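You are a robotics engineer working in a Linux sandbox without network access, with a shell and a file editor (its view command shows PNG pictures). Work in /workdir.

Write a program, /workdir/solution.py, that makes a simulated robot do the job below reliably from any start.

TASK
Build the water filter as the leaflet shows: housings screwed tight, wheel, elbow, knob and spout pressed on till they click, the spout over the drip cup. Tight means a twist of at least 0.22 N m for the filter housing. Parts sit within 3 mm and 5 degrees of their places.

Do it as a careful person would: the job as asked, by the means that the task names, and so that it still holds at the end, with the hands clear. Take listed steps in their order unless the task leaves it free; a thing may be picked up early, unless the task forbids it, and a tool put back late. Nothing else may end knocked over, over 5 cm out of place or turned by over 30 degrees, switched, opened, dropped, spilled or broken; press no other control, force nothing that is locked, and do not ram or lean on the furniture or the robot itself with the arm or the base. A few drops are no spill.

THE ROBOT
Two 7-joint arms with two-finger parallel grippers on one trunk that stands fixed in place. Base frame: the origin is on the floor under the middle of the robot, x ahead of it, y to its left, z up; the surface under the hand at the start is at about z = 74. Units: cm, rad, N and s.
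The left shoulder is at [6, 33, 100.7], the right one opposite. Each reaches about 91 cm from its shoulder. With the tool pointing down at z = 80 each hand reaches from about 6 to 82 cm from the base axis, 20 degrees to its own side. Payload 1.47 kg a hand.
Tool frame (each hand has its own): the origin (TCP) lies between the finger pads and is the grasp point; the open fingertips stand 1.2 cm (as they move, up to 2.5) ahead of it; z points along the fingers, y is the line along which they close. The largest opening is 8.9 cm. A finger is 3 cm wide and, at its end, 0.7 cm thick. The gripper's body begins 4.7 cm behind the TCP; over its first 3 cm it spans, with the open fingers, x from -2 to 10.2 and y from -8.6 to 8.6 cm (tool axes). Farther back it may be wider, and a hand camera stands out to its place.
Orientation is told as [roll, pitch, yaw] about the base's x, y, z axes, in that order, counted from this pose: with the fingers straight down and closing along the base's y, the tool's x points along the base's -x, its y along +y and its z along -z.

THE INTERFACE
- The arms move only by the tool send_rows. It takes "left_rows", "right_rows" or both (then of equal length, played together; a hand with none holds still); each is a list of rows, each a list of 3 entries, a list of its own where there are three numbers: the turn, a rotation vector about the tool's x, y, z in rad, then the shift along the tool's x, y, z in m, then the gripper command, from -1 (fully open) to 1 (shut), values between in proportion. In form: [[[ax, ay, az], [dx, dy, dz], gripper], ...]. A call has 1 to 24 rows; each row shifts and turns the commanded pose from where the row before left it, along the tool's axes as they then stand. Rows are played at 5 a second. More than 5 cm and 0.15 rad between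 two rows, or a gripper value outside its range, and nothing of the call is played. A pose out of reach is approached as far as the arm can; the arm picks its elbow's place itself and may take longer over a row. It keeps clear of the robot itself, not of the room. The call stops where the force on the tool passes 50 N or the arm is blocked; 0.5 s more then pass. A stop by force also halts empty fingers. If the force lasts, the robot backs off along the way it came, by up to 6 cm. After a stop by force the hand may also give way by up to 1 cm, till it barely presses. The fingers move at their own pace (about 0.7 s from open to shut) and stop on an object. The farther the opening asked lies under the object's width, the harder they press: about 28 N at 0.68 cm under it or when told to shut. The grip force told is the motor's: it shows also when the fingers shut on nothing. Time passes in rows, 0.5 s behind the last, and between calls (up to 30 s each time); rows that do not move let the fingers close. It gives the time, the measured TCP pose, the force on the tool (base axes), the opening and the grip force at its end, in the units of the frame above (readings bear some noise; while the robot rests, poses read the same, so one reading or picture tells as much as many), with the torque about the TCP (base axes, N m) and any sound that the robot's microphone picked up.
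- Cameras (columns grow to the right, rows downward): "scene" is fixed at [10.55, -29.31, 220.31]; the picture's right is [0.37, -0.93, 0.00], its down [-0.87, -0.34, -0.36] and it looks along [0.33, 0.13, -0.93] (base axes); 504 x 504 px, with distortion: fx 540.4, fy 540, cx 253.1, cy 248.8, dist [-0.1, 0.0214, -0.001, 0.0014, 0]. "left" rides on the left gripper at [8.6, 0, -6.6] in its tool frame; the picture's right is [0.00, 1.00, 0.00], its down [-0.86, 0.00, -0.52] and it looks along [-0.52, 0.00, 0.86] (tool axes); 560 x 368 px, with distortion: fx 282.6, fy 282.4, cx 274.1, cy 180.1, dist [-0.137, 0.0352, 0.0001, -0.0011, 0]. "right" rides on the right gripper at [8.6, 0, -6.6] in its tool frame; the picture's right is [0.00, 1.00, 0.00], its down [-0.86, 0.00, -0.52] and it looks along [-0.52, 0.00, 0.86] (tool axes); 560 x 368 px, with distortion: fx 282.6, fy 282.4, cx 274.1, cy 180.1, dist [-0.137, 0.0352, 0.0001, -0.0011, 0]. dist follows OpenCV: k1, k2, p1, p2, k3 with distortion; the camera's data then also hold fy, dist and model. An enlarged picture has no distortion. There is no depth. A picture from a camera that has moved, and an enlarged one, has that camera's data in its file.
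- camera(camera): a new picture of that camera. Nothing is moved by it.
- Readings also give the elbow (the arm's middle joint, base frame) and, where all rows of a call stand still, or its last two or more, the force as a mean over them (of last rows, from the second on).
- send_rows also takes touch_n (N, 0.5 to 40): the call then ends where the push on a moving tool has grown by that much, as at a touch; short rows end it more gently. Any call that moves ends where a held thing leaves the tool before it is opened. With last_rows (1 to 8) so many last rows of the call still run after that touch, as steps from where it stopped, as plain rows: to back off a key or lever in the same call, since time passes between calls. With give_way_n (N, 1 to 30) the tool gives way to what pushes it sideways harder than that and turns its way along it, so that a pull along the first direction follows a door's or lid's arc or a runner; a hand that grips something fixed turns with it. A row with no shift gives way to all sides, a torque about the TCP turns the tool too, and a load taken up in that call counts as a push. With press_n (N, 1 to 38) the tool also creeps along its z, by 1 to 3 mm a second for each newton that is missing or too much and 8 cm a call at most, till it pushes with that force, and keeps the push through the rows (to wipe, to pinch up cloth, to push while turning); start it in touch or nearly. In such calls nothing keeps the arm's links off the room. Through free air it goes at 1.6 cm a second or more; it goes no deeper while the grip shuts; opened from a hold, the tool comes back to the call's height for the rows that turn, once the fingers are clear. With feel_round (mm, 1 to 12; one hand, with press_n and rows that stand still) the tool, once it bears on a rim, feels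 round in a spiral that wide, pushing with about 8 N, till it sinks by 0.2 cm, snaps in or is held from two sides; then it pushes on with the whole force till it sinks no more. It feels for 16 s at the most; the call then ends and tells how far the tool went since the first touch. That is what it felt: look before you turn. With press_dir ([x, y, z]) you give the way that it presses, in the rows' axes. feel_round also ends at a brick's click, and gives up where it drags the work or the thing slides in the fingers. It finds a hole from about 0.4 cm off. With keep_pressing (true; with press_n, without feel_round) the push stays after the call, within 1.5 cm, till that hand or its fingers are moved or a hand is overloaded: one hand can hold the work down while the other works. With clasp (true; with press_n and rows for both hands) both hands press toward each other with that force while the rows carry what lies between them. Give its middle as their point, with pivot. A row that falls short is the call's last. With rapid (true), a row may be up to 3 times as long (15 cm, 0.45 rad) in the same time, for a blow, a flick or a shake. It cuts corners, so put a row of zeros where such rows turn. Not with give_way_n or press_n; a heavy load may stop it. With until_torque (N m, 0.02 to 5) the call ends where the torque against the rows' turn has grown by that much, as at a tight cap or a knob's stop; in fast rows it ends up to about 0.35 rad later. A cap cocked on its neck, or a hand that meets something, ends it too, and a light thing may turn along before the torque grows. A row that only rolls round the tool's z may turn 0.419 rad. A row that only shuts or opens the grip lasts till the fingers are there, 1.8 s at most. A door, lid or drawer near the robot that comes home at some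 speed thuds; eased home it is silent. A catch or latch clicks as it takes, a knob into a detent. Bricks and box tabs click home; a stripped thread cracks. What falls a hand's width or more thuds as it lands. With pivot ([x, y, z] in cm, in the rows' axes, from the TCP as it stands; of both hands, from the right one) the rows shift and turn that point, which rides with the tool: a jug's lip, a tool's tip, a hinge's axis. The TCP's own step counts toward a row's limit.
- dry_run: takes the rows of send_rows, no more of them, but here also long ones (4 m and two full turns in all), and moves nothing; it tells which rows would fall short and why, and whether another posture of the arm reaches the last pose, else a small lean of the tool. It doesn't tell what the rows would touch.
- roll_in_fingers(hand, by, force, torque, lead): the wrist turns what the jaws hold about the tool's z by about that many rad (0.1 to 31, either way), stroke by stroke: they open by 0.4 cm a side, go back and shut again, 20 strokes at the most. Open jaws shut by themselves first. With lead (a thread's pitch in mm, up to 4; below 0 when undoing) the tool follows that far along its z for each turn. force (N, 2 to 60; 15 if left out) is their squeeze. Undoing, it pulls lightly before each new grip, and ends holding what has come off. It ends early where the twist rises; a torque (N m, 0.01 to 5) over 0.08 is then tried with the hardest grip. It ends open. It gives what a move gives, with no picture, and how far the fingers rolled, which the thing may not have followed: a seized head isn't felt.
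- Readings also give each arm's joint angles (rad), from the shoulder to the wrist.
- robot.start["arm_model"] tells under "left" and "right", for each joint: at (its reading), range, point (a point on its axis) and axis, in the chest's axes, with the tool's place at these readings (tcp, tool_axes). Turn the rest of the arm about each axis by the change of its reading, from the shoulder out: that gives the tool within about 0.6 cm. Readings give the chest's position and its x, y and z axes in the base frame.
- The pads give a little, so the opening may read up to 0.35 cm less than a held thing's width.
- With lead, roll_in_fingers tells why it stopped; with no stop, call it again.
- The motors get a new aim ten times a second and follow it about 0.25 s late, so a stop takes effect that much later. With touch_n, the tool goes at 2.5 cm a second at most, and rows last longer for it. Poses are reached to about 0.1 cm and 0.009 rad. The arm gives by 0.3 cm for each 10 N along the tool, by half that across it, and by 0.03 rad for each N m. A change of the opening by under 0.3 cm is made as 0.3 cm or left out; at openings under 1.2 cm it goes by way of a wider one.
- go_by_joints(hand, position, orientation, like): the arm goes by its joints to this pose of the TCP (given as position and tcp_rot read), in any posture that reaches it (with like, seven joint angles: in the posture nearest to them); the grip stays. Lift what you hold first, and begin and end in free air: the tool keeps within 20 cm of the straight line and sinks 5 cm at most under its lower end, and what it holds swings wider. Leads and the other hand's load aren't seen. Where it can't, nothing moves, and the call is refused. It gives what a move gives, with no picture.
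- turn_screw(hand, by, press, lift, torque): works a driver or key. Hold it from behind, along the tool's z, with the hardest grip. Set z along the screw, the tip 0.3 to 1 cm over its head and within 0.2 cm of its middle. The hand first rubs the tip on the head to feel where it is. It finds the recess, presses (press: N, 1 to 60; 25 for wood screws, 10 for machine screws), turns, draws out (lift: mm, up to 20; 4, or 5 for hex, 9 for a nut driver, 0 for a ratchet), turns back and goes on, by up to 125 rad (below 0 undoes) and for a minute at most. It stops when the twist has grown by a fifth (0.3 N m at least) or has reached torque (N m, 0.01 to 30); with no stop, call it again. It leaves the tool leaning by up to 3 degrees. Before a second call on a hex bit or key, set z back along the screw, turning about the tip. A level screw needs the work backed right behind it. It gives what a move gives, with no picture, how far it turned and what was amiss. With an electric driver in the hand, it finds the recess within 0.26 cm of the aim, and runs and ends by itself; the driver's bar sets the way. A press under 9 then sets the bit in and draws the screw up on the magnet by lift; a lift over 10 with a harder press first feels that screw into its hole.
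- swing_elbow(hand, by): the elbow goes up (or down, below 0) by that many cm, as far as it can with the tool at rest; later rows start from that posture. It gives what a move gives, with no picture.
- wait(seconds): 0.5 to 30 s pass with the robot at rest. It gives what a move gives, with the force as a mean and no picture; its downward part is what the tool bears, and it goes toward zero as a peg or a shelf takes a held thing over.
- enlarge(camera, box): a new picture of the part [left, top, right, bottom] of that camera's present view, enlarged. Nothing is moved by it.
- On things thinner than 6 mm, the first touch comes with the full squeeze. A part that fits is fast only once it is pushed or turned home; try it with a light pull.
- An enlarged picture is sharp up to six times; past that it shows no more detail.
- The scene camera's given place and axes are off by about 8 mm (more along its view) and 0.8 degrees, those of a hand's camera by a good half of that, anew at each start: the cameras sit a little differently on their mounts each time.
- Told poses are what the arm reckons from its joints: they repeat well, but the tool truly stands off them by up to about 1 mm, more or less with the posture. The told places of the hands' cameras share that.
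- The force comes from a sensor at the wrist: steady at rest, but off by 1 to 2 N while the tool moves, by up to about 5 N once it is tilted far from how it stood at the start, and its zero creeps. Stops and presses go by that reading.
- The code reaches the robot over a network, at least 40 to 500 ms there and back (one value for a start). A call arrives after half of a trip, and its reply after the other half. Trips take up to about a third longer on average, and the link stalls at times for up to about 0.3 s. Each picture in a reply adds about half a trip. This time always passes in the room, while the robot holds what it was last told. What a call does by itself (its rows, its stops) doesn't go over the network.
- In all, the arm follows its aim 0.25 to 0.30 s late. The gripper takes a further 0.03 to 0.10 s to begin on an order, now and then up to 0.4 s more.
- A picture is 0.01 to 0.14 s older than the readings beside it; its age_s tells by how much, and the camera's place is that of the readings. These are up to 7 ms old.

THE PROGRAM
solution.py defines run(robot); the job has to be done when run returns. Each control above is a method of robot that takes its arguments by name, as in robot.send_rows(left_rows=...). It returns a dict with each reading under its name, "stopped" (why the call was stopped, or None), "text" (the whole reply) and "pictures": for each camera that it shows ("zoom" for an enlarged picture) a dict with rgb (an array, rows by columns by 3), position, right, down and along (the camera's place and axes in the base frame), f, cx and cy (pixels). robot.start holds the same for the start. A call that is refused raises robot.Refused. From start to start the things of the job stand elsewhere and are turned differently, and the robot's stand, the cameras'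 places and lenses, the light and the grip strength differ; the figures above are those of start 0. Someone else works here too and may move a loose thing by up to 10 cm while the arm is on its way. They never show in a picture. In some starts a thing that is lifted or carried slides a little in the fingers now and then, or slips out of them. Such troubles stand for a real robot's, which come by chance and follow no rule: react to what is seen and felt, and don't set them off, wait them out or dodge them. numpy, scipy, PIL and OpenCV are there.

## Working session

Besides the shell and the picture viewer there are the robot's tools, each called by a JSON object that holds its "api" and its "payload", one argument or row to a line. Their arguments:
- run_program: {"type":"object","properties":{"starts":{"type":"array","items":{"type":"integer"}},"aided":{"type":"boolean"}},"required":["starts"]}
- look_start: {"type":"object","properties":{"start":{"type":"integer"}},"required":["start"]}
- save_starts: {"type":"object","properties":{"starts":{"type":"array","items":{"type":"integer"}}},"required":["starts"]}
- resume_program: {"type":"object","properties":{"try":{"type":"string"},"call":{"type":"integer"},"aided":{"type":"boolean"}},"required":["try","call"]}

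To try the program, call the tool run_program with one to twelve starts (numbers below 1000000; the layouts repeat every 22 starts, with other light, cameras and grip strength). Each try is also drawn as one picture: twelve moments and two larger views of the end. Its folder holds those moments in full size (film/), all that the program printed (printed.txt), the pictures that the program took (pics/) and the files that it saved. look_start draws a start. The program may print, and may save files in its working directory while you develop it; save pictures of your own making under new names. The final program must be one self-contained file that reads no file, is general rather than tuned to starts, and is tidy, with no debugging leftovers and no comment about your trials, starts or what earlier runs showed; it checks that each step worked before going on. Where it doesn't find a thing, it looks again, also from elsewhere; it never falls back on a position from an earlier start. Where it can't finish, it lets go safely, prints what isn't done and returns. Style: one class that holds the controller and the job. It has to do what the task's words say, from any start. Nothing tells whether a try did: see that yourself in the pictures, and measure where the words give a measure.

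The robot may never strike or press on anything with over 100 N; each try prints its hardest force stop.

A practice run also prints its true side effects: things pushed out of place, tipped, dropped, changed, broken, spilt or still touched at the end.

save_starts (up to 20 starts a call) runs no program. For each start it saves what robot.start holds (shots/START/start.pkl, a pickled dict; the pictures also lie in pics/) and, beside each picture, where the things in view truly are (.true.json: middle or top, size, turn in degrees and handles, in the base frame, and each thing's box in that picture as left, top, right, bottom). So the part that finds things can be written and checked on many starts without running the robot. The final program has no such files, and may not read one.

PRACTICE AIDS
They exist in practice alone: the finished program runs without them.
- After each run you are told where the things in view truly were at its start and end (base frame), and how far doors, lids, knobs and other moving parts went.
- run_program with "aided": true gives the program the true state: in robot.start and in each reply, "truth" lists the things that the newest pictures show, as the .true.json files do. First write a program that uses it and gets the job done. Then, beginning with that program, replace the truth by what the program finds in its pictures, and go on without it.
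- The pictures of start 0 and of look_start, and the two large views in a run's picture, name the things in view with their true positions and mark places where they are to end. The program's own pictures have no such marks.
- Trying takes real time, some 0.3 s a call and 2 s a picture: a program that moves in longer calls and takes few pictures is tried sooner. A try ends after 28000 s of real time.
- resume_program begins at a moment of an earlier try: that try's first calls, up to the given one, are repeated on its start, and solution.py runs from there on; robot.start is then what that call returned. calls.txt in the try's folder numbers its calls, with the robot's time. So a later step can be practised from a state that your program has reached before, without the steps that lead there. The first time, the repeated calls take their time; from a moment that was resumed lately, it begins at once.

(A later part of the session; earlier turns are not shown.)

```bash
cd /workdir; cat src/c_vision.py
```

```text
# ---------------------------------------------------------------- pictures

def camera_of(picture):
    axes = np.column_stack([picture["right"], picture["down"], picture["along"]])
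    return pose(picture["position"], Rotation.from_matrix(axes).as_matrix())


def tones_of(rgb):
    return np.log(np.float32(rgb) + 8) @ np.float32([[1 / 3, 1, -0.5], [1 / 3, 0, 1], [1 / 3, -1, -0.5]])


def lens_of(picture, tool):
    """A hand camera: its told place, its error there, and how like each colour its pixel values are."""
    tones = tones_of(picture["rgb"][::3, ::3].reshape(-1, 3))
    wood = np.median(tones[tones[:, 1] > np.percentile(tones[:, 1], 90) - 0.25], 0)
    tones = tones_of(np.indices((64, 64, 64)).reshape(3, -1).T * 4 + 1.5) - wood
    likeness = [np.exp(-0.5 * np.square((tones - mean) / deviation).sum(1)) for mean, deviation in COLOURS.values()]
    return SimpleNamespace(told=inverse(tool) @ camera_of(picture), error=np.zeros(6),
                           likeness=np.uint8(255 * np.column_stack(likeness)))


def view_of(picture, lens, tool, gap):
    """A picture with its told camera pose, its edge field and the part that the fingers leave clear."""
    logs = np.log(cv2.GaussianBlur(picture["rgb"].astype(np.float32), (0, 0), 1.0) + 25)
    gx, gy = (cv2.Sobel(logs, cv2.CV_32F, dx, 1 - dx, scale=1 / 8) for dx in (1, 0))
    xx, xy, yy = ((a * b).mean(2) for a, b in ((gx, gx), (gx, gy), (gy, gy)))
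    grain = np.float32(2.5 * np.median(xx + yy) + 1e-5)
    view = SimpleNamespace(rgb=cv2.GaussianBlur(picture["rgb"], (0, 0), 0.6), lens=lens, tool=tool, blockers=[],
                           edges=np.dstack([xx - yy, 2 * xy, xx + yy]) / grain, told=camera_of(picture),
                           dist=picture["dist"], focal=np.array([picture["f"], picture["fy"]]),
                           middle=np.array([picture["cx"], picture["cy"]]), clear=np.ones(logs.shape[:2], np.uint8))
    view.clear = clear_of(view, [(shape_of(fingers(gap)), tool)])
    return view


def clear_of(view, placed):
    """The view's mask of clear pixels, less those that the placed shapes cover."""
    covered = np.zeros_like(view.clear)
    for shape, frame in placed:
        for solid in shape.solids:
            outline = pixels_of(view, carry(frame, skin(shape_of([solid]), solid.half.max() / 2)))
            outline = outline[np.abs(outline).max(1) < 2000].round().astype(np.int32)
            if len(outline):
                cv2.fillConvexPoly(covered, cv2.convexHull(outline), 1)
    return view.clear & cv2.erode(1 - covered, np.ones((7, 7)), borderValue=0)


def colours_at(view, pixels):
    """How like each of the colours the picture is at the pixels, from 0 to 255."""
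    red, green, blue = np.moveaxis(sample(view.rgb, pixels).astype(np.int32) >> 2, -1, 0)
    return view.lens.likeness.take(red << 12 | green << 6 | blue, axis=0)


def camera_in(view):
    """Where the camera truly was, by what is known of its lens's place on the hand."""
    return view.told @ twisted(view.lens.error)


def pixels_of(view, points, camera=None):
    """Where points show in a view; those that it cannot show are put far outside it."""
    local = carry(inverse(camera_in(view) if camera is None else camera), points)
    x, y = np.moveaxis(local[..., :2] / local[..., 2:].clip(1e-3), -1, 0).clip(-50, 50)
    r2 = x * x + y * y
    k1, k2, p1, p2, _ = view.dist
    gain = 1 + r2 * (k1 + k2 * r2)
    bent = np.stack([x * gain + 2 * p1 * x * y + p2 * (r2 + 2 * x * x),
                     y * gain + 2 * p2 * x * y + p1 * (r2 + 2 * y * y)], -1)
    return np.where((r2 < 2.5)[..., None], bent * view.focal + view.middle, -1e4)


def sample(image, pixels):
    grid = pixels.astype(np.float32)
    return cv2.remap(image, grid if grid.ndim == 3 else grid[None], None, cv2.INTER_LINEAR)


def unblocked(view, points):
    """Which points lie in the picture, with neither the fingers nor a known thing before them."""
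    if not len(points):
        return np.zeros(0, bool)
    free = sample(view.clear, pixels_of(view, points))[0] > 0
    eye, middle = camera_in(view)[:3, 3], points.mean(0)
    sight = eye + np.linspace(0, 1, 30)[:, None] * (middle - eye)
    for shape, frame in view.blockers:
        back = inverse(frame)
        if distance_to(shape, carry(back, sight)).min() < np.linalg.norm(points - middle, axis=1).max() + 1:
            free &= ~hidden(shape, carry(back, points), carry(back, eye), -0.08)
    return free


def visible_edges(view, shape, frame, spacing):
    """The shape's edges that this view should show: points, pixels and picture normals."""
    eye = carry(inverse(frame), camera_in(view)[:3, 3])
    if spacing not in shape.creases:
        shape.creases[spacing] = creases(shape, spacing)
    points, tangents = (np.vstack(pair) for pair in zip(shape.creases[spacing], limbs(shape, eye, spacing)))
    shown = ~hidden(shape, points, eye)
    points, tangents = carry(frame, points[shown]), tangents[shown] @ frame[:3, :3].T
    pixels = pixels_of(view, points)
    ahead = pixels_of(view, points + 0.01 * tangents) - pixels
    shown = unblocked(view, points)
    return points[shown], pixels[shown], unit(ahead[shown])[:, ::-1] * [1, -1]


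def edge_strength(view, pixels, normals):
    """Contrast across the normals, and all contrast, in units of the picture's grain."""
    field = sample(view.edges, pixels)
    nx, ny = normals[:, :1], normals[:, 1:]
    return field[..., 0] * (nx * nx - ny * ny) + field[..., 1] * 2 * nx * ny, field[..., 2]


def edge_agreement(view, pixels, normals):
    across, total = edge_strength(view, pixels, normals)
    return across / (total + 3)


def nudged(frame, twist, pivot):
    """The frame after a shift twist[:3] and a turn twist[3:] about the pivot."""
    return pose(pivot + twist[:3], turn(twist[3:])) @ pose(-pivot) @ frame


def fit_edges(views, shape, frame, freedoms, reach, spacing=0.25, lenses=()):
    """Moves a pose till the shape's edges lie on those in the views.

    freedoms are twists about the shape's middle, each as long as the pose may be off that way;
    reach is how far edges are sought. The places of the given lenses on their hands are fitted too.
    Returns the pose and the share of edge points that found an edge.
    """
    freedoms = np.reshape(freedoms, (-1, 6))
    start, pivot = frame, carry(frame, shape.frames[:, :3, 3].mean(0))
    own, play = len(freedoms), np.array([0.45] * 3 + [0.007] * 3)
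    values = np.concatenate([np.zeros(own), *(lens.error / play for lens in lenses)])
    for width in reach * np.array([1, 0.5, 0.25, 0.12]):
        rows, offsets, strengths, scales = [], [], [], []
        for view in views:
            points, pixels, normals = visible_edges(view, shape, frame, spacing)
            if len(points) < 5:
                continue
            scale = view.focal[0] / np.linalg.norm(points - camera_in(view)[:3, 3], axis=1).mean()
            moved = [pixels_of(view, carry(nudged(np.eye(4), 1e-3 * twist, pivot), points)) for twist in freedoms]
            moved += [pixels_of(view, points, camera_in(view) @ twisted(1e-3 * twist)) if lens is view.lens else pixels
                      for lens in lenses for twist in np.diag(play)]
            rows.append(np.stack([((m - pixels) * normals).sum(1) for m in moved], 1) * 1e3 / scale)
            steps = np.linspace(-1, 1, 41) * max(2.5 * width * scale, 4)
            across = edge_strength(view, pixels[:, None] + steps[:, None] * normals[:, None], normals)[0]
            before, peak, after = across[:, :-2], across[:, 1:-1], across[:, 2:]
            fine = 0.5 * (before - after) / np.minimum(before - 2 * peak + after, -1e-6)
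            offsets.append((steps[1:-1] + fine.clip(-1, 1) * (steps[1] - steps[0])) / scale)
            strengths.append(np.where((peak > before) & (peak >= after), peak.clip(0) / (peak.clip(0) + 8), 0))
            scales.append(np.full((len(points), 1), max(width, 0.7 / scale, 0.03)))
        if not rows:
            return start, 0.0
        rows, offsets, strengths, scales = (np.vstack(v) for v in (rows, offsets, strengths, scales))
        change = np.zeros_like(values)
        for _ in range(6):
            weights = strengths * np.exp(-0.5 * ((offsets - (rows @ change)[:, None]) / scales) ** 2)
            found = weights.max(1)
            goal = (weights ** 2 * offsets).sum(1) / ((weights ** 2).sum(1) + 1e-9)
            trust = found / (found + 0.25) / scales[:, 0] ** 2 * spacing / 2
            change = np.linalg.solve(rows.T @ (rows * trust[:, None]) + np.eye(len(values)),
                                     rows.T @ (goal * trust) - values)
        values += change
        frame = nudged(start, values[:own] @ freedoms, pivot)
        for lens, error in zip(lenses, values[own:].reshape(-1, 6)):
            lens.error = error * play
    return frame, found.mean()


def freedoms_of(shifts=(), turns=()):
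    return [np.r_[s, 0, 0, 0] for s in shifts] + [np.r_[0, 0, 0, t] for t in turns]


# ---------------------------------------------------------------- finding things

MAP_LOW, MAP_CELL, MAP_SIZE = np.array([22.0, -72.0]), 0.4, (211, 341)
MAP_INDICES = np.moveaxis(np.indices(MAP_SIZE), 0, -1)
MAP = MAP_LOW + MAP_CELL * MAP_INDICES


def from_above(view, height):
    """Where the map's cells show in the view, at a height over the table, and how steeply."""
    knots = np.insert(MAP[::5, ::5], 2, TABLE + height, -1)
    found = np.dstack([pixels_of(view, knots), unit(camera_in(view)[:3, 3] - knots)[..., 2]])
    found = sample(np.float32(found), MAP_INDICES[..., ::-1] / 5)
    return found[..., :2], found[..., 2]


def map_cells(points):
    cells = np.round((points[..., :2] - MAP_LOW) / MAP_CELL).astype(int).clip(0, np.subtract(MAP_SIZE, 1))
    return cells[..., 0], cells[..., 1]


def unexplained(view, things, room):
    """The view's mask of pixels that show neither fingers, nor known things, nor the room."""
    rows, columns = view.clear.shape
    pixels = np.moveaxis(np.mgrid[2:columns:4, 2:rows:4], 0, -1).swapaxes(0, 1)
    rays = cv2.undistortPoints(((pixels - view.middle) / view.focal).reshape(-1, 1, 2), np.eye(3), np.array(view.dist))
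    camera = camera_in(view)
    rays = np.insert(rays.reshape(pixels.shape), 2, 1, -1) @ camera[:3, :3].T
    open_table = room[map_cells(camera[:3, 3] + rays * (TABLE - camera[2, 3]) / rays[..., 2:].clip(None, -0.01))] == 0
    open_table = cv2.resize(np.uint8(open_table), (columns, rows), interpolation=cv2.INTER_NEAREST)
    return open_table & clear_of(view, [(thing.kind.shape, thing.frame) for thing in things])


def colour_maps(views, things, room):
    """A function that gives, for a height, the views' mean likeness of each map cell to each colour."""
    masks = [unexplained(view, things, cv2.erode(room, square(7))) for view in views]

    @cache
    def maps_at(height):
        total, weights = 0, 0.15
        for view, mask in zip(views, masks):
            pixels, steepness = from_above(view, height)
            weight = sample(mask, pixels) * steepness ** 3
            total, weights = total + colours_at(view, pixels) * weight[..., None], weights + weight
        return np.moveaxis(total / weights[..., None], -1, 0).astype(np.uint8, order="C")
    return maps_at


def template_of(kind, rest):
    """Points on a resting thing's top and underside, and points round it, with colours and weights."""
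    points = carry(rest, kind.shape.skin)
    order = np.argsort(points[:, 2])
    low = points[:, :2].min(0) - 2
    cells = np.round((points[:, :2] - low) / 0.25).astype(int)
    top, bottom = np.full((2, *cells.max(0) + 9), -1)
    top[tuple(cells[order].T)], bottom[tuple(cells[order[::-1]].T)] = order, order[::-1]
    inside, outside = (0.25 * cv2.distanceTransform(np.uint8(mask), cv2.DIST_L2, 3) for mask in (top >= 0, top < 0))
    shuffled, core = np.random.default_rng(0).permutation, inside >= min(0.45, inside.max())
    own = shuffled(np.r_[top[core], top[core], bottom[core]])[:int(14 + 1.2 * core.sum() ** 0.5)]
    around = low + 0.25 * shuffled(np.argwhere((outside > 0.7) & (outside < 1.3)))[:len(own)]
    return (np.vstack([points[own], np.c_[around, points[own, 2]]]), np.tile(kind.shape.tints[own], 2),
            np.repeat([1, -0.7], len(own)) / len(own))


def is_round(kind, frame):
    return kind.symmetry > 2 and abs(frame[2, 2]) > 0.99


def proposals(maps_at, kind, allowed):
    """For each spot where the colours fit a kind of thing, best first: its cell and likely poses."""
    scores, poses = [], []
    for rest in kind.rests + kind.raised:
        points, tints, weights = template_of(kind, rest)
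        middle = points[weights > 0].mean(0) * [1, 1, 0]
        sector = 2 * np.pi / (kind.symmetry if rest[2, 2] > 0.99 else 1)
        step = np.clip(2.6 / np.ptp(points, axis=0).max(), 0.07, 0.4)
        for yaw in [0] if is_round(kind, rest) else np.arange(0, sector, step):
            placing = yawed((0, 0, 0), yaw) @ pose(-middle)
            corners = 60 - np.round(carry(placing, points)[:, :2] / MAP_CELL).astype(int)
            score = np.zeros(np.add(MAP_SIZE, 120), np.float32)
            for (x, y), height, tint, weight in zip(corners, points[:, 2], tints, np.float32(weights)):
                score[x:x + MAP_SIZE[0], y:y + MAP_SIZE[1]] += maps_at(round(height))[tint] * weight
            scores.append(np.uint8(score[60:-60, 60:-60].clip(0)))
            poses.append(placing @ rest)
    scores = np.array(scores)
    best = cv2.blur(np.float32(scores.max(0)), (2, 2))
    peaks = np.argwhere((best == cv2.dilate(best, square(3))) & allowed & (best > 10))
    for x, y in sorted(peaks, key=lambda cell: -best[tuple(cell)]):
        chosen = []
        for index in np.argsort(-scores[:, max(x - 1, 0):x + 2, max(y - 1, 0):y + 2].max((1, 2)).astype(int)):
            frame = shifted(poses[index], (*MAP[x, y], TABLE))
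            if is_round(kind, frame) or len(chosen) < 8 and all(np.abs(frame - other).max() > 0.55 for other in chosen):
                chosen.append(frame)
        yield (x, y), chosen


def agreement(views, kind, frame):
    """How well the views bear out a thing at this pose, by its colours and its edges, from 0 to 1."""
    scores, weights = [], []
    for view in views:
        _, pixels, normals = visible_edges(view, kind.shape, frame, 0.3)
        eye, points = carry(inverse(frame), camera_in(view)[:3, 3]), kind.shape.skin[:200]
        shown = np.flatnonzero(~hidden(kind.shape, points, eye) & unblocked(view, carry(frame, points)))
        if len(pixels) > 8 and len(shown) > 5:
            likeness = colours_at(view, pixels_of(view, carry(frame, points[shown])))[0]
            likeness = likeness[np.arange(len(shown)), kind.shape.tints[shown]]
            near = pixels[:, None] + np.array([-1, 0, 1])[:, None] * normals[:, None]
            scores.append([likeness.mean() / 255, edge_agreement(view, near, normals).max(1).mean()])
            weights.append(len(pixels) / np.linalg.norm(eye))
    colour, edges = np.average(scores, 0, weights) if scores else (0, 0)
    return min(colour / 0.35, 1) * edges


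def best_views(views, frame, kind, count=3):
    """The views that show most of a thing, from nearest and from unlike sides."""
    points = carry(frame, kind.shape.skin[:30])
    sights = np.array([view.told[:3, 3] for view in views]) - points[0]
    worth = np.array([unblocked(view, points).mean() ** 2 for view in views]) / np.linalg.norm(sights, axis=1)
    chosen = []
    while len(chosen) < count and worth.max() > 0:
        chosen.append(views[worth.argmax()])
        worth *= (np.linalg.norm(unit(sights) - unit(sights[worth.argmax()]), axis=1) / 0.6).clip(0, 1) ** 0.7
    return chosen


def square(size):
    return np.ones((2 * round(size / MAP_CELL / 2) + 1,) * 2, np.uint8)


def bare_table(views, things=()):
    """Which map cells some view shows as wood, and which ones the things hide in all views."""
    wood, framed, seen = np.zeros((3, *MAP_SIZE), bool)
    for view in views:
        pixels, steepness = from_above(view, 0)
        clear = clear_of(view, [(thing.kind.shape, thing.frame) for thing in things])
        shown = (sample(view.clear, pixels) > 0) & (steepness > 0.45)
        wood |= shown & (colours_at(view, pixels)[..., 0] > 70)
        framed, seen = framed | shown, seen | shown & (sample(clear, pixels) > 0)
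    return cv2.morphologyEx(np.uint8(wood), cv2.MORPH_OPEN, square(0.8)) > 0, framed & ~seen


def room_of(wood):
    """Heights over the table of the walls and of the leaflets that lean in front of the back wall."""
    broad = cv2.morphologyEx(np.uint8(wood), cv2.MORPH_OPEN, square(3)) > 0
    x, y = np.moveaxis(MAP, -1, 0)
    right = np.percentile(np.where(broad, y, 0).min(1)[broad.any(1)], 25)
    back = np.percentile(np.where(broad, x, 0).max(0)[broad.any(0)], 85)
    walls = (y < right) | (x > back)
    covered = cv2.morphologyEx(np.uint8(~wood & ~walls & (x > back - 24)), cv2.MORPH_OPEN, square(13)) > 0
    depth = np.cumsum(covered, 0) * MAP_CELL
    return np.where(walls, 130, np.where(depth > 0, (1 + 2.5 * depth).clip(None, 30), 0)).astype(np.float32)


def searched(views, kind, frame, shifts, turns):
    """The pose, among these small changes of it, at which the thing's edges are best borne out; and how well."""
    pivot = carry(frame, kind.shape.skin[:200].mean(0))
    scores, count = np.zeros((len(turns), len(shifts))) - 0.3 * np.linalg.norm(shifts, axis=1), 20
    for view in views:
        points, pixels, normals = visible_edges(view, kind.shape, frame, kind.shape.half.max() ** 0.5 / 4)
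        if len(points) > 8:
            moves = pixels_of(view, points.mean(0) + shifts) - pixels_of(view, points.mean(0))
            count += len(points)
            for index, twist in enumerate(turns):
                turned = pixels_of(view, carry(nudged(np.eye(4), np.r_[0, 0, 0, twist], pivot), points))
                scores[index] += edge_agreement(view, turned[:, None] + moves, normals).sum(0)
    index, shift = np.unravel_index(scores.argmax(), scores.shape)
    return nudged(frame, np.r_[shifts[shift], turns[index]], pivot), scores.max() / count


def grid_of(reach, step, first=X, second=Y):
    steps = np.arange(-round(reach / step), round(reach / step) + 1) * step
    return np.array([a * first + b * second for a in steps for b in steps if np.hypot(a, b) < reach + step / 2])


def settled(views, kind, frames, reach):
    """The pose, near one of these, at which a thing rests in the views; and how well they bear it out."""
    views, shifts = best_views(views, frames[0], kind), grid_of(reach, 0.25)
    step = min(0.8 / np.ptp(kind.shape.skin[:200], axis=0).max(), 0.14)
    rough = [searched(views, kind, frame, shifts, np.outer([0] if is_round(kind, frame) else range(-2, 3), Z * step))
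             for frame in frames]
    fits = []
    for frame, _ in sorted(rough, key=lambda pair: -pair[1])[:2]:
        freedoms = freedoms_of([0.3 * X, 0.3 * Y], [] if is_round(kind, frame) else [Z * step])
        frame = fit_edges(views, kind.shape, frame, freedoms, 0.25, kind.shape.half.max() ** 0.5 / 6)[0]
        fits.append((frame, agreement(views, kind, frame)))
    return max(fits, key=lambda pair: pair[1])


def footprints(things, margin):
    """The map cells that the things stand over, or within the margin of."""
    covered = np.zeros(MAP_SIZE, np.uint8)
    for thing in things:
        covered[map_cells(carry(thing.frame, thing.kind.shape.skin))] = 1
    return cv2.dilate(covered, square(2 * margin)) > 0


SURE, LIKELY = 0.5, 0.28


def find(views, maps_at, kind, count, allowed):
    """The likely places of things of a kind, the surest first; the search ends once count are sure."""
    tried, taken = [], ~allowed
    for cell, frames in proposals(maps_at, kind, allowed):
        if taken[cell]:
            continue
        tried.append(thing_at(kind, *settled(views, kind, frames, 1.25)))
        if tried[-1].score > SURE:
            taken = taken | footprints(tried[-1:], 1.2)
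        if sum(thing.score > SURE for thing in tried) == count or len(tried) == 25:
            break
    return sorted((thing for thing in tried if thing.score > LIKELY), key=lambda thing: -thing.score)


def overlaps(thing, things):
    """Whether a thing would stand in the same place as one of the others."""
    points = carry(thing.frame, thing.kind.shape.skin[:200])
    return any(np.mean(distance_to(other.kind.shape, carry(inverse(other.frame), points)) < 0.3) > 0.25 for other in things)


def spot_on(thing):
    """The spot just over the top of a thing."""
    points = carry(thing.frame, thing.kind.shape.skin)
    top = points[np.argmax(points[:, 2] - 0.1 * np.linalg.norm(points - middle_of(thing), axis=1))]
    return thing_at(SPOT, pose(top + 0.3 * Z))


def middle_of(thing):
    return carry(thing.frame, thing.kind.shape.skin[:200].mean(0))
```

```bash
cd /workdir; cat src/d_planning.py src/e_robot.py
```

```text
# ---------------------------------------------------------------- arms

LEVERS = np.array([60, 60, 45, 45, 25, 25, 12])
BALL_POINTS = unit(np.array([X, -X, Y, -Y, -Z, X - Z, -X - Z, Y - Z, -Y - Z]))


def arm_of(start, hand):
    """An arm's joints as twists in the base frame, and balls that cover its links."""
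    model = start["arm_model"][hand]
    chest = pose(start["chest position"], np.transpose(start["chest axes"]))
    points, axes = carry(chest, model["point"]), unit(np.array(model["axis"]) @ chest[:3, :3].T)
    twists = np.zeros((7, 4, 4))
    twists[:, :3, :3], twists[:, :3, 3] = np.cross(np.eye(3), axes[:, None]), np.cross(points, axes)
    tool = chest @ pose(model["tcp"], Rotation.from_matrix(np.transpose(model["tool_axes"])).as_matrix())
    side = 1 if hand == "left" else -1
    shoulder, elbow, wrist, flange = points[[1, 3, 5, 6]]
    fore, out = axes[4] * np.sign(axes[4] @ (wrist - elbow)), side * axes
    runs = [(2, (shoulder + points[2]) / 2, points[2], 6.0, 3), (3, elbow, elbow + 7.5 * out[3], 5.2, 2),
            (3, elbow + 7 * out[3], wrist - 20 * fore, 5.2, 3), (3, wrist - 16 * fore, wrist - 13 * fore, 5.0, 2),
            (4, wrist - 13 * fore + 2 * out[5], wrist + 6 * out[5], 4.5, 4), (5, wrist, wrist + 3 * out[5], 4.8, 2),
            (5, flange - 11 * tool[:3, 2], flange, 4.6, 3)]
    link, middle, radius = (np.array(column) for column in zip(*(
        (link, middle, radius) for link, a, b, radius, count in runs for middle in np.linspace(a, b, count))))
    return SimpleNamespace(side=side, shoulder=shoulder, rest=np.array(model["at"]), twists=twists, tool=tool,
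                           limits=np.transpose(model["range"]) + [[0.1], [-0.1]], points=points, axes=axes,
                           link=link, middle=middle, radius=radius)


def link_motions(arm, joints):
    """How each link has moved from the arm's rest, for a list of postures."""
    change = (np.atleast_2d(joints) - arm.rest)[..., None, None]
    motions = np.eye(4) + np.sin(change) * arm.twists + (1 - np.cos(change)) * (arm.twists @ arm.twists)
    for index in range(1, 7):
        motions[:, index] = motions[:, index - 1] @ motions[:, index]
    return motions


def tools_at(arm, joints):
    return link_motions(arm, joints)[:, 6] @ arm.tool


def arm_points(arm, joints):
    motions = link_motions(arm, joints)[:, arm.link]
    middles = (motions[..., :3, :3] @ arm.middle[..., None])[..., 0] + motions[..., :3, 3]
    return (middles[:, :, None] + arm.radius[:, None, None] * BALL_POINTS).reshape(len(middles), -1, 3)


def solve_joints(arm, tools, joints, swivel=None, rounds=12):
    """Postures near the given ones that reach the tool poses, and whether they do.

    With swivel, the third joint is drawn to that angle and the last one may wrap round.
    """
    joints = np.array(np.broadcast_to(joints, (len(tools), 7)))
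    low, high = arm.limits.copy()
    if swivel is not None:
        low[6], high[6] = -np.inf, np.inf
    for count in range(rounds):
        motions = link_motions(arm, joints)
        reached = motions[:, 6] @ arm.tool
        axes = (motions[..., :3, :3] @ arm.axes[..., None])[..., 0]
        points = (motions[..., :3, :3] @ arm.points[..., None])[..., 0] + motions[..., :3, 3]
        jacobian = np.concatenate([np.cross(axes, reached[:, None, :3, 3] - points) / 30, axes], -1)
        twist = Rotation.from_matrix(tools[:, :3, :3] @ reached[:, :3, :3].swapaxes(1, 2)).as_rotvec()
        error = np.c_[(tools[:, :3, 3] - reached[:, :3, 3]) / 30, twist]
        step = np.zeros_like(joints)
        if swivel is not None and count < rounds - 5:
            step[:, 2] = swivel - joints[:, 2]
        wanted = error[..., None] - jacobian.swapaxes(1, 2) @ step[..., None]
        step += (jacobian @ np.linalg.solve(jacobian.swapaxes(1, 2) @ jacobian + 1e-3 * np.eye(6), wanted))[..., 0]
        joints = (joints + step / np.abs(step / 0.5).max(1, keepdims=True).clip(1)).clip(low, high)
    joints[:, 6] = (joints[:, 6] + np.pi) % (2 * np.pi) - np.pi
    return joints, (np.linalg.norm(error, axis=1) < 0.003) & (np.abs(joints[:, 6]) <= arm.limits[1, 6] + 1e-6)


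def first_guess(arm, tools):
    """Rough postures with the elbow up, from which the tool poses can be solved."""
    away = tools[:, :3, 3] - 22 * tools[:, :3, 2] - arm.shoulder
    stretch = np.linalg.norm(away, axis=1) / 70
    joints = np.zeros((len(tools), 7))
    joints[:, 0] = -arm.side * np.arctan2(away[:, 1], away[:, 0])
    joints[:, 1], joints[:, 3], joints[:, 5] = 1.6 * stretch - 0.8, 3.2 - 2.2 * stretch, 1.2
    relative = tools_at(arm, joints)[:, :3, :3].swapaxes(1, 2) @ tools[:, :3, :3]
    sense = np.sign(arm.axes[6] @ arm.tool[:3, 2])
    joints[:, 6] = sense * np.arctan2(relative[:, 1, 0] - relative[:, 0, 1], relative[:, 0, 0] + relative[:, 1, 1])
    return joints


# ---------------------------------------------------------------- room to move

FLOOR_LOW, FLOOR_CELL, FLOOR_SIZE = np.array([-30.0, -90.0]), 0.25, np.array([560, 720])
MARGINS = np.array([0.15, 0.5, 1.0, 2.0])
BLOCKED = 1000.0


def cells_of(points):
    cells = ((points[..., :2] - FLOOR_LOW) / FLOOR_CELL).astype(int).clip(0, FLOOR_SIZE - 1)
    return cells[..., 0], cells[..., 1]


def relief_of(ground, things):
    """The height of all that stands on each cell of the table, widened by each of the margins."""
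    heights = ground.copy()
    for thing in things:
        points = carry(thing.frame, thing.kind.shape.skin)
        np.maximum.at(heights, cells_of(points), points[:, 2].astype(np.float32))
    sizes = 2 * np.round(MARGINS / FLOOR_CELL - 0.15).astype(int) + 1
    return np.dstack([cv2.dilate(heights, cv2.getStructuringElement(cv2.MORPH_ELLIPSE, (n, n))) for n in sizes])


def crowding(relief, points, costs=(BLOCKED, 3.0, 1.0, 0.3), above=0.05):
    """For each set of points, the cost of the margins that it does not keep."""
    return (relief[cells_of(points)] + above > points[..., 2:]).any(-2) @ np.array(costs)


def spread(tools, points):
    return points @ tools[:, :3, :3].swapaxes(1, 2) + tools[:, None, :3, 3]


def postures_for(arm, relief, tools, nearby=()):
    """The best posture for each tool pose, and its cost.

    nearby holds lists of poses which the arm must also reach from there, by rows.
    """
    swivels = np.array([0.0, -0.6, 0.6])
    count = len(tools)
    tools, swivel = np.tile(tools, (len(swivels), 1, 1)), np.repeat(swivels, count)
    joints, reached = solve_joints(arm, tools, first_guess(arm, tools), swivel, 18)
    costs = np.where(reached, 0.4 * np.abs(swivel), BLOCKED)
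    for others in (None, *nearby):
        live = np.flatnonzero(costs < BLOCKED)
        if not len(live):
            break
        there = joints[live]
        if others is not None:
            there, reached = solve_joints(arm, others[live % count], there, rounds=6)
            costs[live] += BLOCKED * (~reached | (np.abs(there - joints[live]).max(1) > 0.9))
        strain = 4 * (0.75 - there[:, 3]).clip(0) + 2 * (np.abs(there[:, 6]) - 2.6).clip(0)
        costs[live] += (crowding(relief, arm_points(arm, there), (BLOCKED, BLOCKED, 6, 2), 1.0) + strain) / (1 + len(nearby))
    best = costs.reshape(-1, count).argmin(0) * count + np.arange(count)
    return joints[best], np.where(costs[best] < BLOCKED / 4, costs[best], BLOCKED)


def parked(joints):
    """A folded posture in front of the arm's own shoulder."""
    return np.array([0.1, -0.55, 0.0, 2.3, 0.0, 1.45, np.clip(joints[6], -2.6, 2.6)])


def ways_out(arm, joints):
    """Postures through which a move can leave or reach this one: higher, and nearer the shoulder."""
    tool, home = tools_at(arm, [joints, parked(joints)])
    inward = (home - tool)[:3, 3] * [1, 1, 0]
    tools = np.array([shifted(tool, Z * up + inward * share)
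                      for up, share in ((6, 0), (14, 0), (6, 0.15), (14, 0.15), (22, 0.15), (14, 0.4), (24, 0.4))])
    postures, reached = solve_joints(arm, tools, joints, rounds=8)
    return [joints, *postures[reached], parked(joints)]


def effort(first, second):
    return np.linalg.norm((second - first) * LEVERS, axis=-1)


def best_route(arm, relief, start, goal, carried):
    """The clearest and shortest list of postures from start to goal, after its cost."""
    @cache
    def cost_of(first, second):
        first, second = np.array(first), np.array(second)
        length = effort(first, second)
        steps = np.linspace(first, second, int(length / 2.5) + 2)[1:]
        hand = crowding(relief, spread(tools_at(arm, steps), carried), (BLOCKED, 60, 25, 10), 1.5)
        links = crowding(relief, arm_points(arm, steps), (BLOCKED, 200, 25, 5), 2.0)
        return (length > 0) * (length + 8 + hand.sum() + links.sum())

    routes = [(start, a, b, goal) for a in ways_out(arm, start) for b in ways_out(arm, goal)]
    best = np.inf, None
    for length, index in sorted((effort(np.array(r[:-1]), np.array(r[1:])).sum(), i) for i, r in enumerate(routes)):
        if length > best[0]:
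            break
        route = routes[index]
        cost = sum(cost_of(tuple(a), tuple(b)) for a, b in zip(route, route[1:]))
        if cost < best[0]:
            best = cost, route
    return best


# ---------------------------------------------------------------- choosing grasps

HOVER = 7.0


def way_up(tools):
    """The steepest way by which open jaws can leave what stands between them."""
    return unit(Z - tools[..., :3, 1] * tools[..., 2:3, 1])


def raised(tools, rise):
    tools = tools.copy()
    tools[..., :3, 3] += rise * way_up(tools)
    return tools


def within_reach(arm, tools):
    """A quick test that rules out most tool poses that the arm cannot take."""
    wrists = tools[..., :3, 3] - 22 * tools[..., :3, 2]
    return ((np.abs(tools[..., 2, 1]) < 0.6) & (tools[..., 2, 2] < 0.1) & (arm.side * tools[..., 1, 3] > -CROSSING)
            & (np.linalg.norm(wrists - arm.shoulder, axis=-1) < 73))


def reach_for(arm, relief, frames, grasps, plays, rise):
    """For each grasp, the best of the frames to use it at: its cost, its index and the posture above it.

    The jaws are to have room when open by each of the plays; by a third one only if that can be.
    """
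    tools = np.array([frames @ grasp.tool for grasp in grasps])
    costs = BLOCKED * ~within_reach(arm, tools) + 1.5 * (1 + tools[..., 2, 2]) + 3 * np.abs(tools[..., 2, 1])
    for grasp, row, there in zip(grasps, costs, tools):
        for play, worst in zip(plays, (BLOCKED, BLOCKED, 3.0)):
            live, fingers_at = row < BLOCKED, hand_points(min(grasp.width + play, WIDEST))[:-len(BODY_POINTS)]
            row[live] += crowding(relief, spread(there[live], fingers_at), (worst, 0.8, 0.3, 0.1))
        for share in (0, 0.4, 1):
            live = (row < BLOCKED) & ((share == 0) | (np.abs(there[:, 2, 1]) > 0.1))
            row[live] += crowding(relief, spread(raised(there[live], share * rise), BODY_POINTS), (0, BLOCKED, 3, 0.7), 0.5)
    live, joints = costs < BLOCKED, np.zeros((*costs.shape, 7))
    if live.any():
        joints[live], strain = postures_for(arm, relief, raised(tools[live], rise), [tools[live]])
        costs[live] += strain
    best = costs.argmin(1)
    return costs.min(1), best, joints[np.arange(len(grasps)), best]


def cheapest(moves):
    return min(filter(None, moves), key=lambda move: move.cost, default=None)


def best_move(arms, thing, here, goals=None, there=None, rise=HOVER, most_lean=np.pi):
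    """The best way for one hand to take a thing and, with goals, bring it to one of them; or None.

    here and there are the reliefs that hold at both ends.
    """
    frames, moves = thing.frame @ turns_of(thing.kind.symmetry), []
    for hand, arm in arms.items():
        grasps = [grasp for grasp in thing.kind.grasps if grasp.lean <= most_lean and all(
            within_reach(arm, ends @ grasp.tool).any() for ends in (frames, goals) if ends is not None)]
        for batch in (grasps[first:first + 8] for first in range(0, len(grasps), 8)):
            if moves and min(move.cost for move in moves) < batch[0].cost + 2:
                break
            costs, starts, postures = reach_for(arm, here, frames, batch, (0, 1.0, 2.4), HOVER)
            live, ends = np.flatnonzero(costs < BLOCKED), np.zeros(len(batch), int)
            if len(live) and goals is not None:
                leaving, ends[live], _ = reach_for(arm, there, goals, [batch[index] for index in live], (0, 0.7), rise)
                costs[live] += leaving
            moves += [SimpleNamespace(cost=cost + grasp.cost, thing=thing, hand=hand, grasp=grasp, frame=frames[start],
                                      joints=joints, goal=None if goals is None else goals[end])
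                      for cost, grasp, start, joints, end in zip(costs, batch, starts, postures, ends) if cost < BLOCKED]
    return cheapest(moves)


def next_kit(views, room):
    """The kit to the left, if its green pegs show; its tall chrome posts hardly do."""
    green = cv2.blur(colour_maps(views, [], room)(6)[list(COLOURS).index("green")], (2, 2))
    pegs = MAP[(green > 70) & (MAP[..., 1] > 30) & (MAP[..., 0] < 66)]
    if not len(pegs):
        return []
    guess = pose((np.median(pegs[:, 0]), pegs[:, 1].min() + 1, TABLE))
    return [thing_at(NEXT_KIT, *settled(views, NEXT_KIT, [guess], 3.0))]


def ground_of(views, things, room):
    """The heights of the table and of all on it that is not of the kit."""
    wood, hidden_cells = bare_table(views, things)
    explained = wood | hidden_cells | footprints(things, 1.0) | (cv2.dilate(room, square(2)) > 0)
    unknown = cv2.morphologyEx(np.uint8(~explained), cv2.MORPH_OPEN, square(2.5))
    corner = [thing.frame[:2, 3] + (-8, 6) for thing in things if thing.kind is NEXT_KIT] + [(46, 44)]
    heights = np.float32(np.max([room, 11 * unknown * (MAP[..., 0] > 34), 16.5 * (MAP > corner[0]).all(-1)], 0))
    heights[footprints(things, 0.8)] = 0
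    rings = [thing.frame[:2, 3] for thing in things if thing.kind is RING and thing.frame[2, 3] > TABLE + 1]
    if len(rings) > 1:
        first, last = max(product(rings, rings), key=lambda pair: np.linalg.norm(pair[0] - pair[1]))
        along, across = np.moveaxis((MAP - (first + last) / 2) @ turn(Z * heading(last - first))[:2, :2], -1, 0)
        heights[(np.abs(along) < np.linalg.norm(last - first) / 2 + 4) & (np.abs(across) < 1.9)] = 1.2
    return TABLE + on_floor(heights)


def on_floor(heights):
    """A map of heights, spread over the finer cells of the floor."""
    return heights[map_cells(FLOOR_LOW + FLOOR_CELL * (np.moveaxis(np.indices(FLOOR_SIZE), 0, -1) + 0.5))]


def free_places(relief, kind, rest, count):
    """For a few spots on the table, the handiest first: the poses there in which a thing leaves room for the fingers."""
    free = relief[..., 0] < TABLE + 0.1
    free[:cells_of(np.array([TABLE_FRONT, 0]))[0]] = False
    room = FLOOR_CELL * cv2.distanceTransform(np.uint8(free), cv2.DIST_L2, 3)
    frames = turns_of(24) @ shifted(rest, -carry(rest, kind.shape.skin[:200]).mean(0) * (1, 1, 0))
    spots = np.array([(x, y, TABLE) for x in np.arange(34.0, 84) for y in np.arange(-44.0, 44)])
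    spare = np.array([room[cells_of(spots[:, None] + points)].min(1) for points in spread(frames, kind.shape.skin[:60])]).T
    costs = np.linalg.norm((spots[:, :2] - (44, 0)) * (1, 0.7), axis=1) / 6 + 1.5 * (5 - spare.max(1)).clip(0)
    costs[spare.max(1) < 1.8] = np.inf
    places = []
    while len(places) < count and costs.min() < np.inf:
        best = costs.argmin()
        roomy = pose(spots[best]) @ frames[spare[best] > min(spare[best].max() - 0.7, 4)]
        rolls = turns_of(2 if kind.symmetry > 2 and not is_round(kind, rest) else 1)
        places.append(np.vstack([roomy @ roll for roll in rolls]))
        costs[np.linalg.norm(spots - spots[best], axis=1) < 6] = np.inf
    return places


def goals_at(base, seat):
    """The poses in which the fingers may leave a part at its seat."""
    return shifted(base.frame @ seat.frames, Z * seat.drop)


# ---------------------------------------------------------------- the robot and its job

class Failure(Exception):
    """A step did not work."""


class FilterBuilder:
    def __init__(self, robot):
        self.robot, self.state = robot, robot.start
        self.arms = {hand: arm_of(robot.start, hand) for hand in HANDS}
        self.openings = dict.fromkeys(HANDS, WIDEST)
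        self.lenses = {hand: lens_of(robot.start["pictures"][hand], self.tool(hand)) for hand in HANDS}
        self.things, self.filled = [], []
        self.base = self.room = self.load = self.perch = None
        self.hand = HANDS[0]
        self.ground = np.full(FLOOR_SIZE, 200, np.float32)
        (x0, x1), (y0, y1) = cells_of(np.array([[-30, -48], [78, 50]]))
        self.ground[x0:x1, y0:y1] = TABLE + 16

    # ------------------------------------------------------------ moving

    def call(self, control, **arguments):
        reply = getattr(self.robot, control)(**arguments)
        self.state = {**self.state, **reply}
        return reply

    def tool(self, hand):
        axes = Rotation.from_euler("xyz", self.state[f"{hand}_tcp_rot"]).as_matrix() @ FINGERS_DOWN
        return pose(self.state[f"{hand}_position"], axes)

    def joints(self, hand):
        return np.array(self.state[f"{hand}_joint angles"])

    def gap(self, hand):
        return self.state[f"{hand}_finger_gap"]

    def others(self, *left_out):
        return [thing for thing in self.things if not among(thing, left_out)]

    def relief(self, *left_out):
        return relief_of(self.ground, self.others(self.load, *left_out))

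    def send(self, hand, steps, **options):
        """Plays turns and shifts in the tool's axes; tells why they stopped, if they did."""
        grip = float(np.clip(1 - 2 * self.openings[hand] / WIDEST, -1, 1))
        rows = [[[float(a) for a in twist], [float(d) / 100 for d in shift], grip] for twist, shift in steps]
        for first in range(0, len(rows), 24):
            if self.call("send_rows", **{f"{hand}_rows": rows[first:first + 24]}, **options)["stopped"]:
                break
        return self.state["stopped"]

    def pass_through(self, hand, tools, **options):
        """Moves the tool through a close row of poses, the first of which it has."""
        steps = [inverse(first) @ second for first, second in zip(tools, tools[1:])]
        return self.send(hand, [(turn_vector(step[:3, :3]), step[:3, 3]) for step in steps], **options)

    def glide(self, hand, goal, step=2.5, **options):
        """Moves the tool on a straight line."""
        tool = self.tool(hand)
        twist, shift = turn_vector(goal[:3, :3] @ tool[:3, :3].T), (goal - tool)[:3, 3]
        shares = np.linspace(0, 1, int(max(np.linalg.norm(shift) / step, np.linalg.norm(twist) / 0.12)) + 2)
        return self.pass_through(hand, [nudged(tool, share * np.r_[shift, twist], tool[:3, 3]) for share in shares], **options)

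    def set_opening(self, hand, opening):
        self.openings[hand] = np.clip(opening, 0, WIDEST)
        self.send(hand, [STILL])

    def travel(self, hand, joints, tool=None):
        """Takes the arm to a posture, clear of all that is known to be in the way."""
        for other in HANDS:
            if other != hand and np.abs(parked(self.joints(other)) - self.joints(other))[:6].max() > 0.1:
                self.follow(other, parked(self.joints(other)), None)
        self.follow(hand, joints, tool)

    def follow(self, hand, goal, tool):
        arm, carried = self.arms[hand], hand_points(self.gap(hand))[::2]
        self.hand = hand
        if self.load is not None and self.load.hand == hand:
            carried = np.vstack([carried, carry(self.load.in_hand, self.load.kind.shape.skin[:300])])
        cost, route = best_route(arm, self.relief(), self.joints(hand), goal, carried)
        self.note("route" if cost < 400 else "ROUTE", hand, round(cost))
        stops = [stop for a, b in zip(route, route[1:]) if effort(a, b) > 0
                 for stop in np.linspace(a, b, int(np.abs(b - a)[:6].max() / 1.3) + 2)[1:]]
        for stop in stops:
            self.go_to(hand, stop, tool if tool is not None and stop is stops[-1] else tools_at(arm, stop)[0])

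    def go_to(self, hand, joints, tool):
        """Takes the arm straight to a posture: by its joints, or by rows where that is refused."""
        angles = Rotation.from_matrix(tool[:3, :3] @ FINGERS_DOWN).as_euler("xyz")
        try:
            self.call("go_by_joints", hand=hand, position=tool[:3, 3].tolist(), orientation=angles.tolist(), like=joints.tolist())
        except self.robot.Refused:
            start = self.joints(hand)
            self.note("by rows", start, joints, tool[:3, 3], angles)
            postures = np.linspace(start, joints, int(max(np.abs(joints - start).sum() / 0.12, effort(start, joints) / 1.5)) + 2)
            self.pass_through(hand, [self.tool(hand), *tools_at(self.arms[hand], postures[1:])])
            self.note("by rows", self.joints(hand))
        if self.state["stopped"] or np.linalg.norm((self.tool(hand) - tool)[:3, 3]) > 2:
            raise Failure(f"the {hand} arm was stopped on its way")

    # ------------------------------------------------------------ looking

    def picture(self, hand):
        """A new view from a hand's camera."""
        picture = self.call("camera", camera=hand)["pictures"][hand]
        if self.load is not None:
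            self.load.frame = self.tool(self.load.hand) @ self.load.in_hand
        return view_of(picture, self.lenses[hand], self.tool(hand), self.gap(hand))

    def look_at(self, point, distance, hands=HANDS, earlier=()):
        """A view of the point: from overhead where that can be, and unlike the earlier ones."""
        ways = [Z] + [turn(Z * around) @ turn(Y * lean) @ Z for lean in (0.35, 0.7) for around in EIGHTHS]
        cameras = np.array([pose(point + distance * way, axes_along(-way, turn(Z * roll) @ Y) @ turn(-0.1 * X))
                            for way in ways for roll in EIGHTHS])
        relief, options = self.relief(), []
        sight = point + (cameras[:, None, :3, 3] - point) * np.linspace(0.2, 1, 25)[:, None]
        costs = 4 * (1 + cameras[:, 2, 2]) + crowding(self.relief()[..., :1] * (len(self.things) > 0), sight, [6.0])
        for view in earlier:
            costs += 4 * (1 - np.linalg.norm(cameras[:, :3, 3] - view.told[:3, 3], axis=1) / (0.6 * distance)).clip(0)
            costs += 1.5 * (cameras[:, :3, 0] @ view.told[:3, 0]).clip(0)
        for hand in hands:
            arm, tools = self.arms[hand], cameras @ inverse(self.lenses[hand].told)
            total = costs + 2 * (1 + tools[:, 2, 2]) + BLOCKED * (arm.side * tools[:, 1, 3] < -CROSSING)
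            total += crowding(relief, spread(tools, hand_points(self.gap(hand))[::3]), (0, 0, BLOCKED, 5), 3.0)
            live = np.flatnonzero(total < BLOCKED)
            if len(live):
                joints, strain = postures_for(arm, relief, tools[live])
                total = total[live] + strain + effort(self.joints(hand), joints) / 80
                options.append((total.min(), hand, joints[total.argmin()], tools[live[total.argmin()]]))
        cost, hand, joints, tool = min(options, key=lambda option: option[0], default=(BLOCKED,) * 4)
        if cost >= BLOCKED and distance < 50:
            return self.look_at(point, distance + 6, hands, earlier)
        if cost >= BLOCKED:
            raise Failure(f"no view of {np.round(point[:2])}")
        self.travel(hand, joints, tool)
        return self.picture(hand)
```

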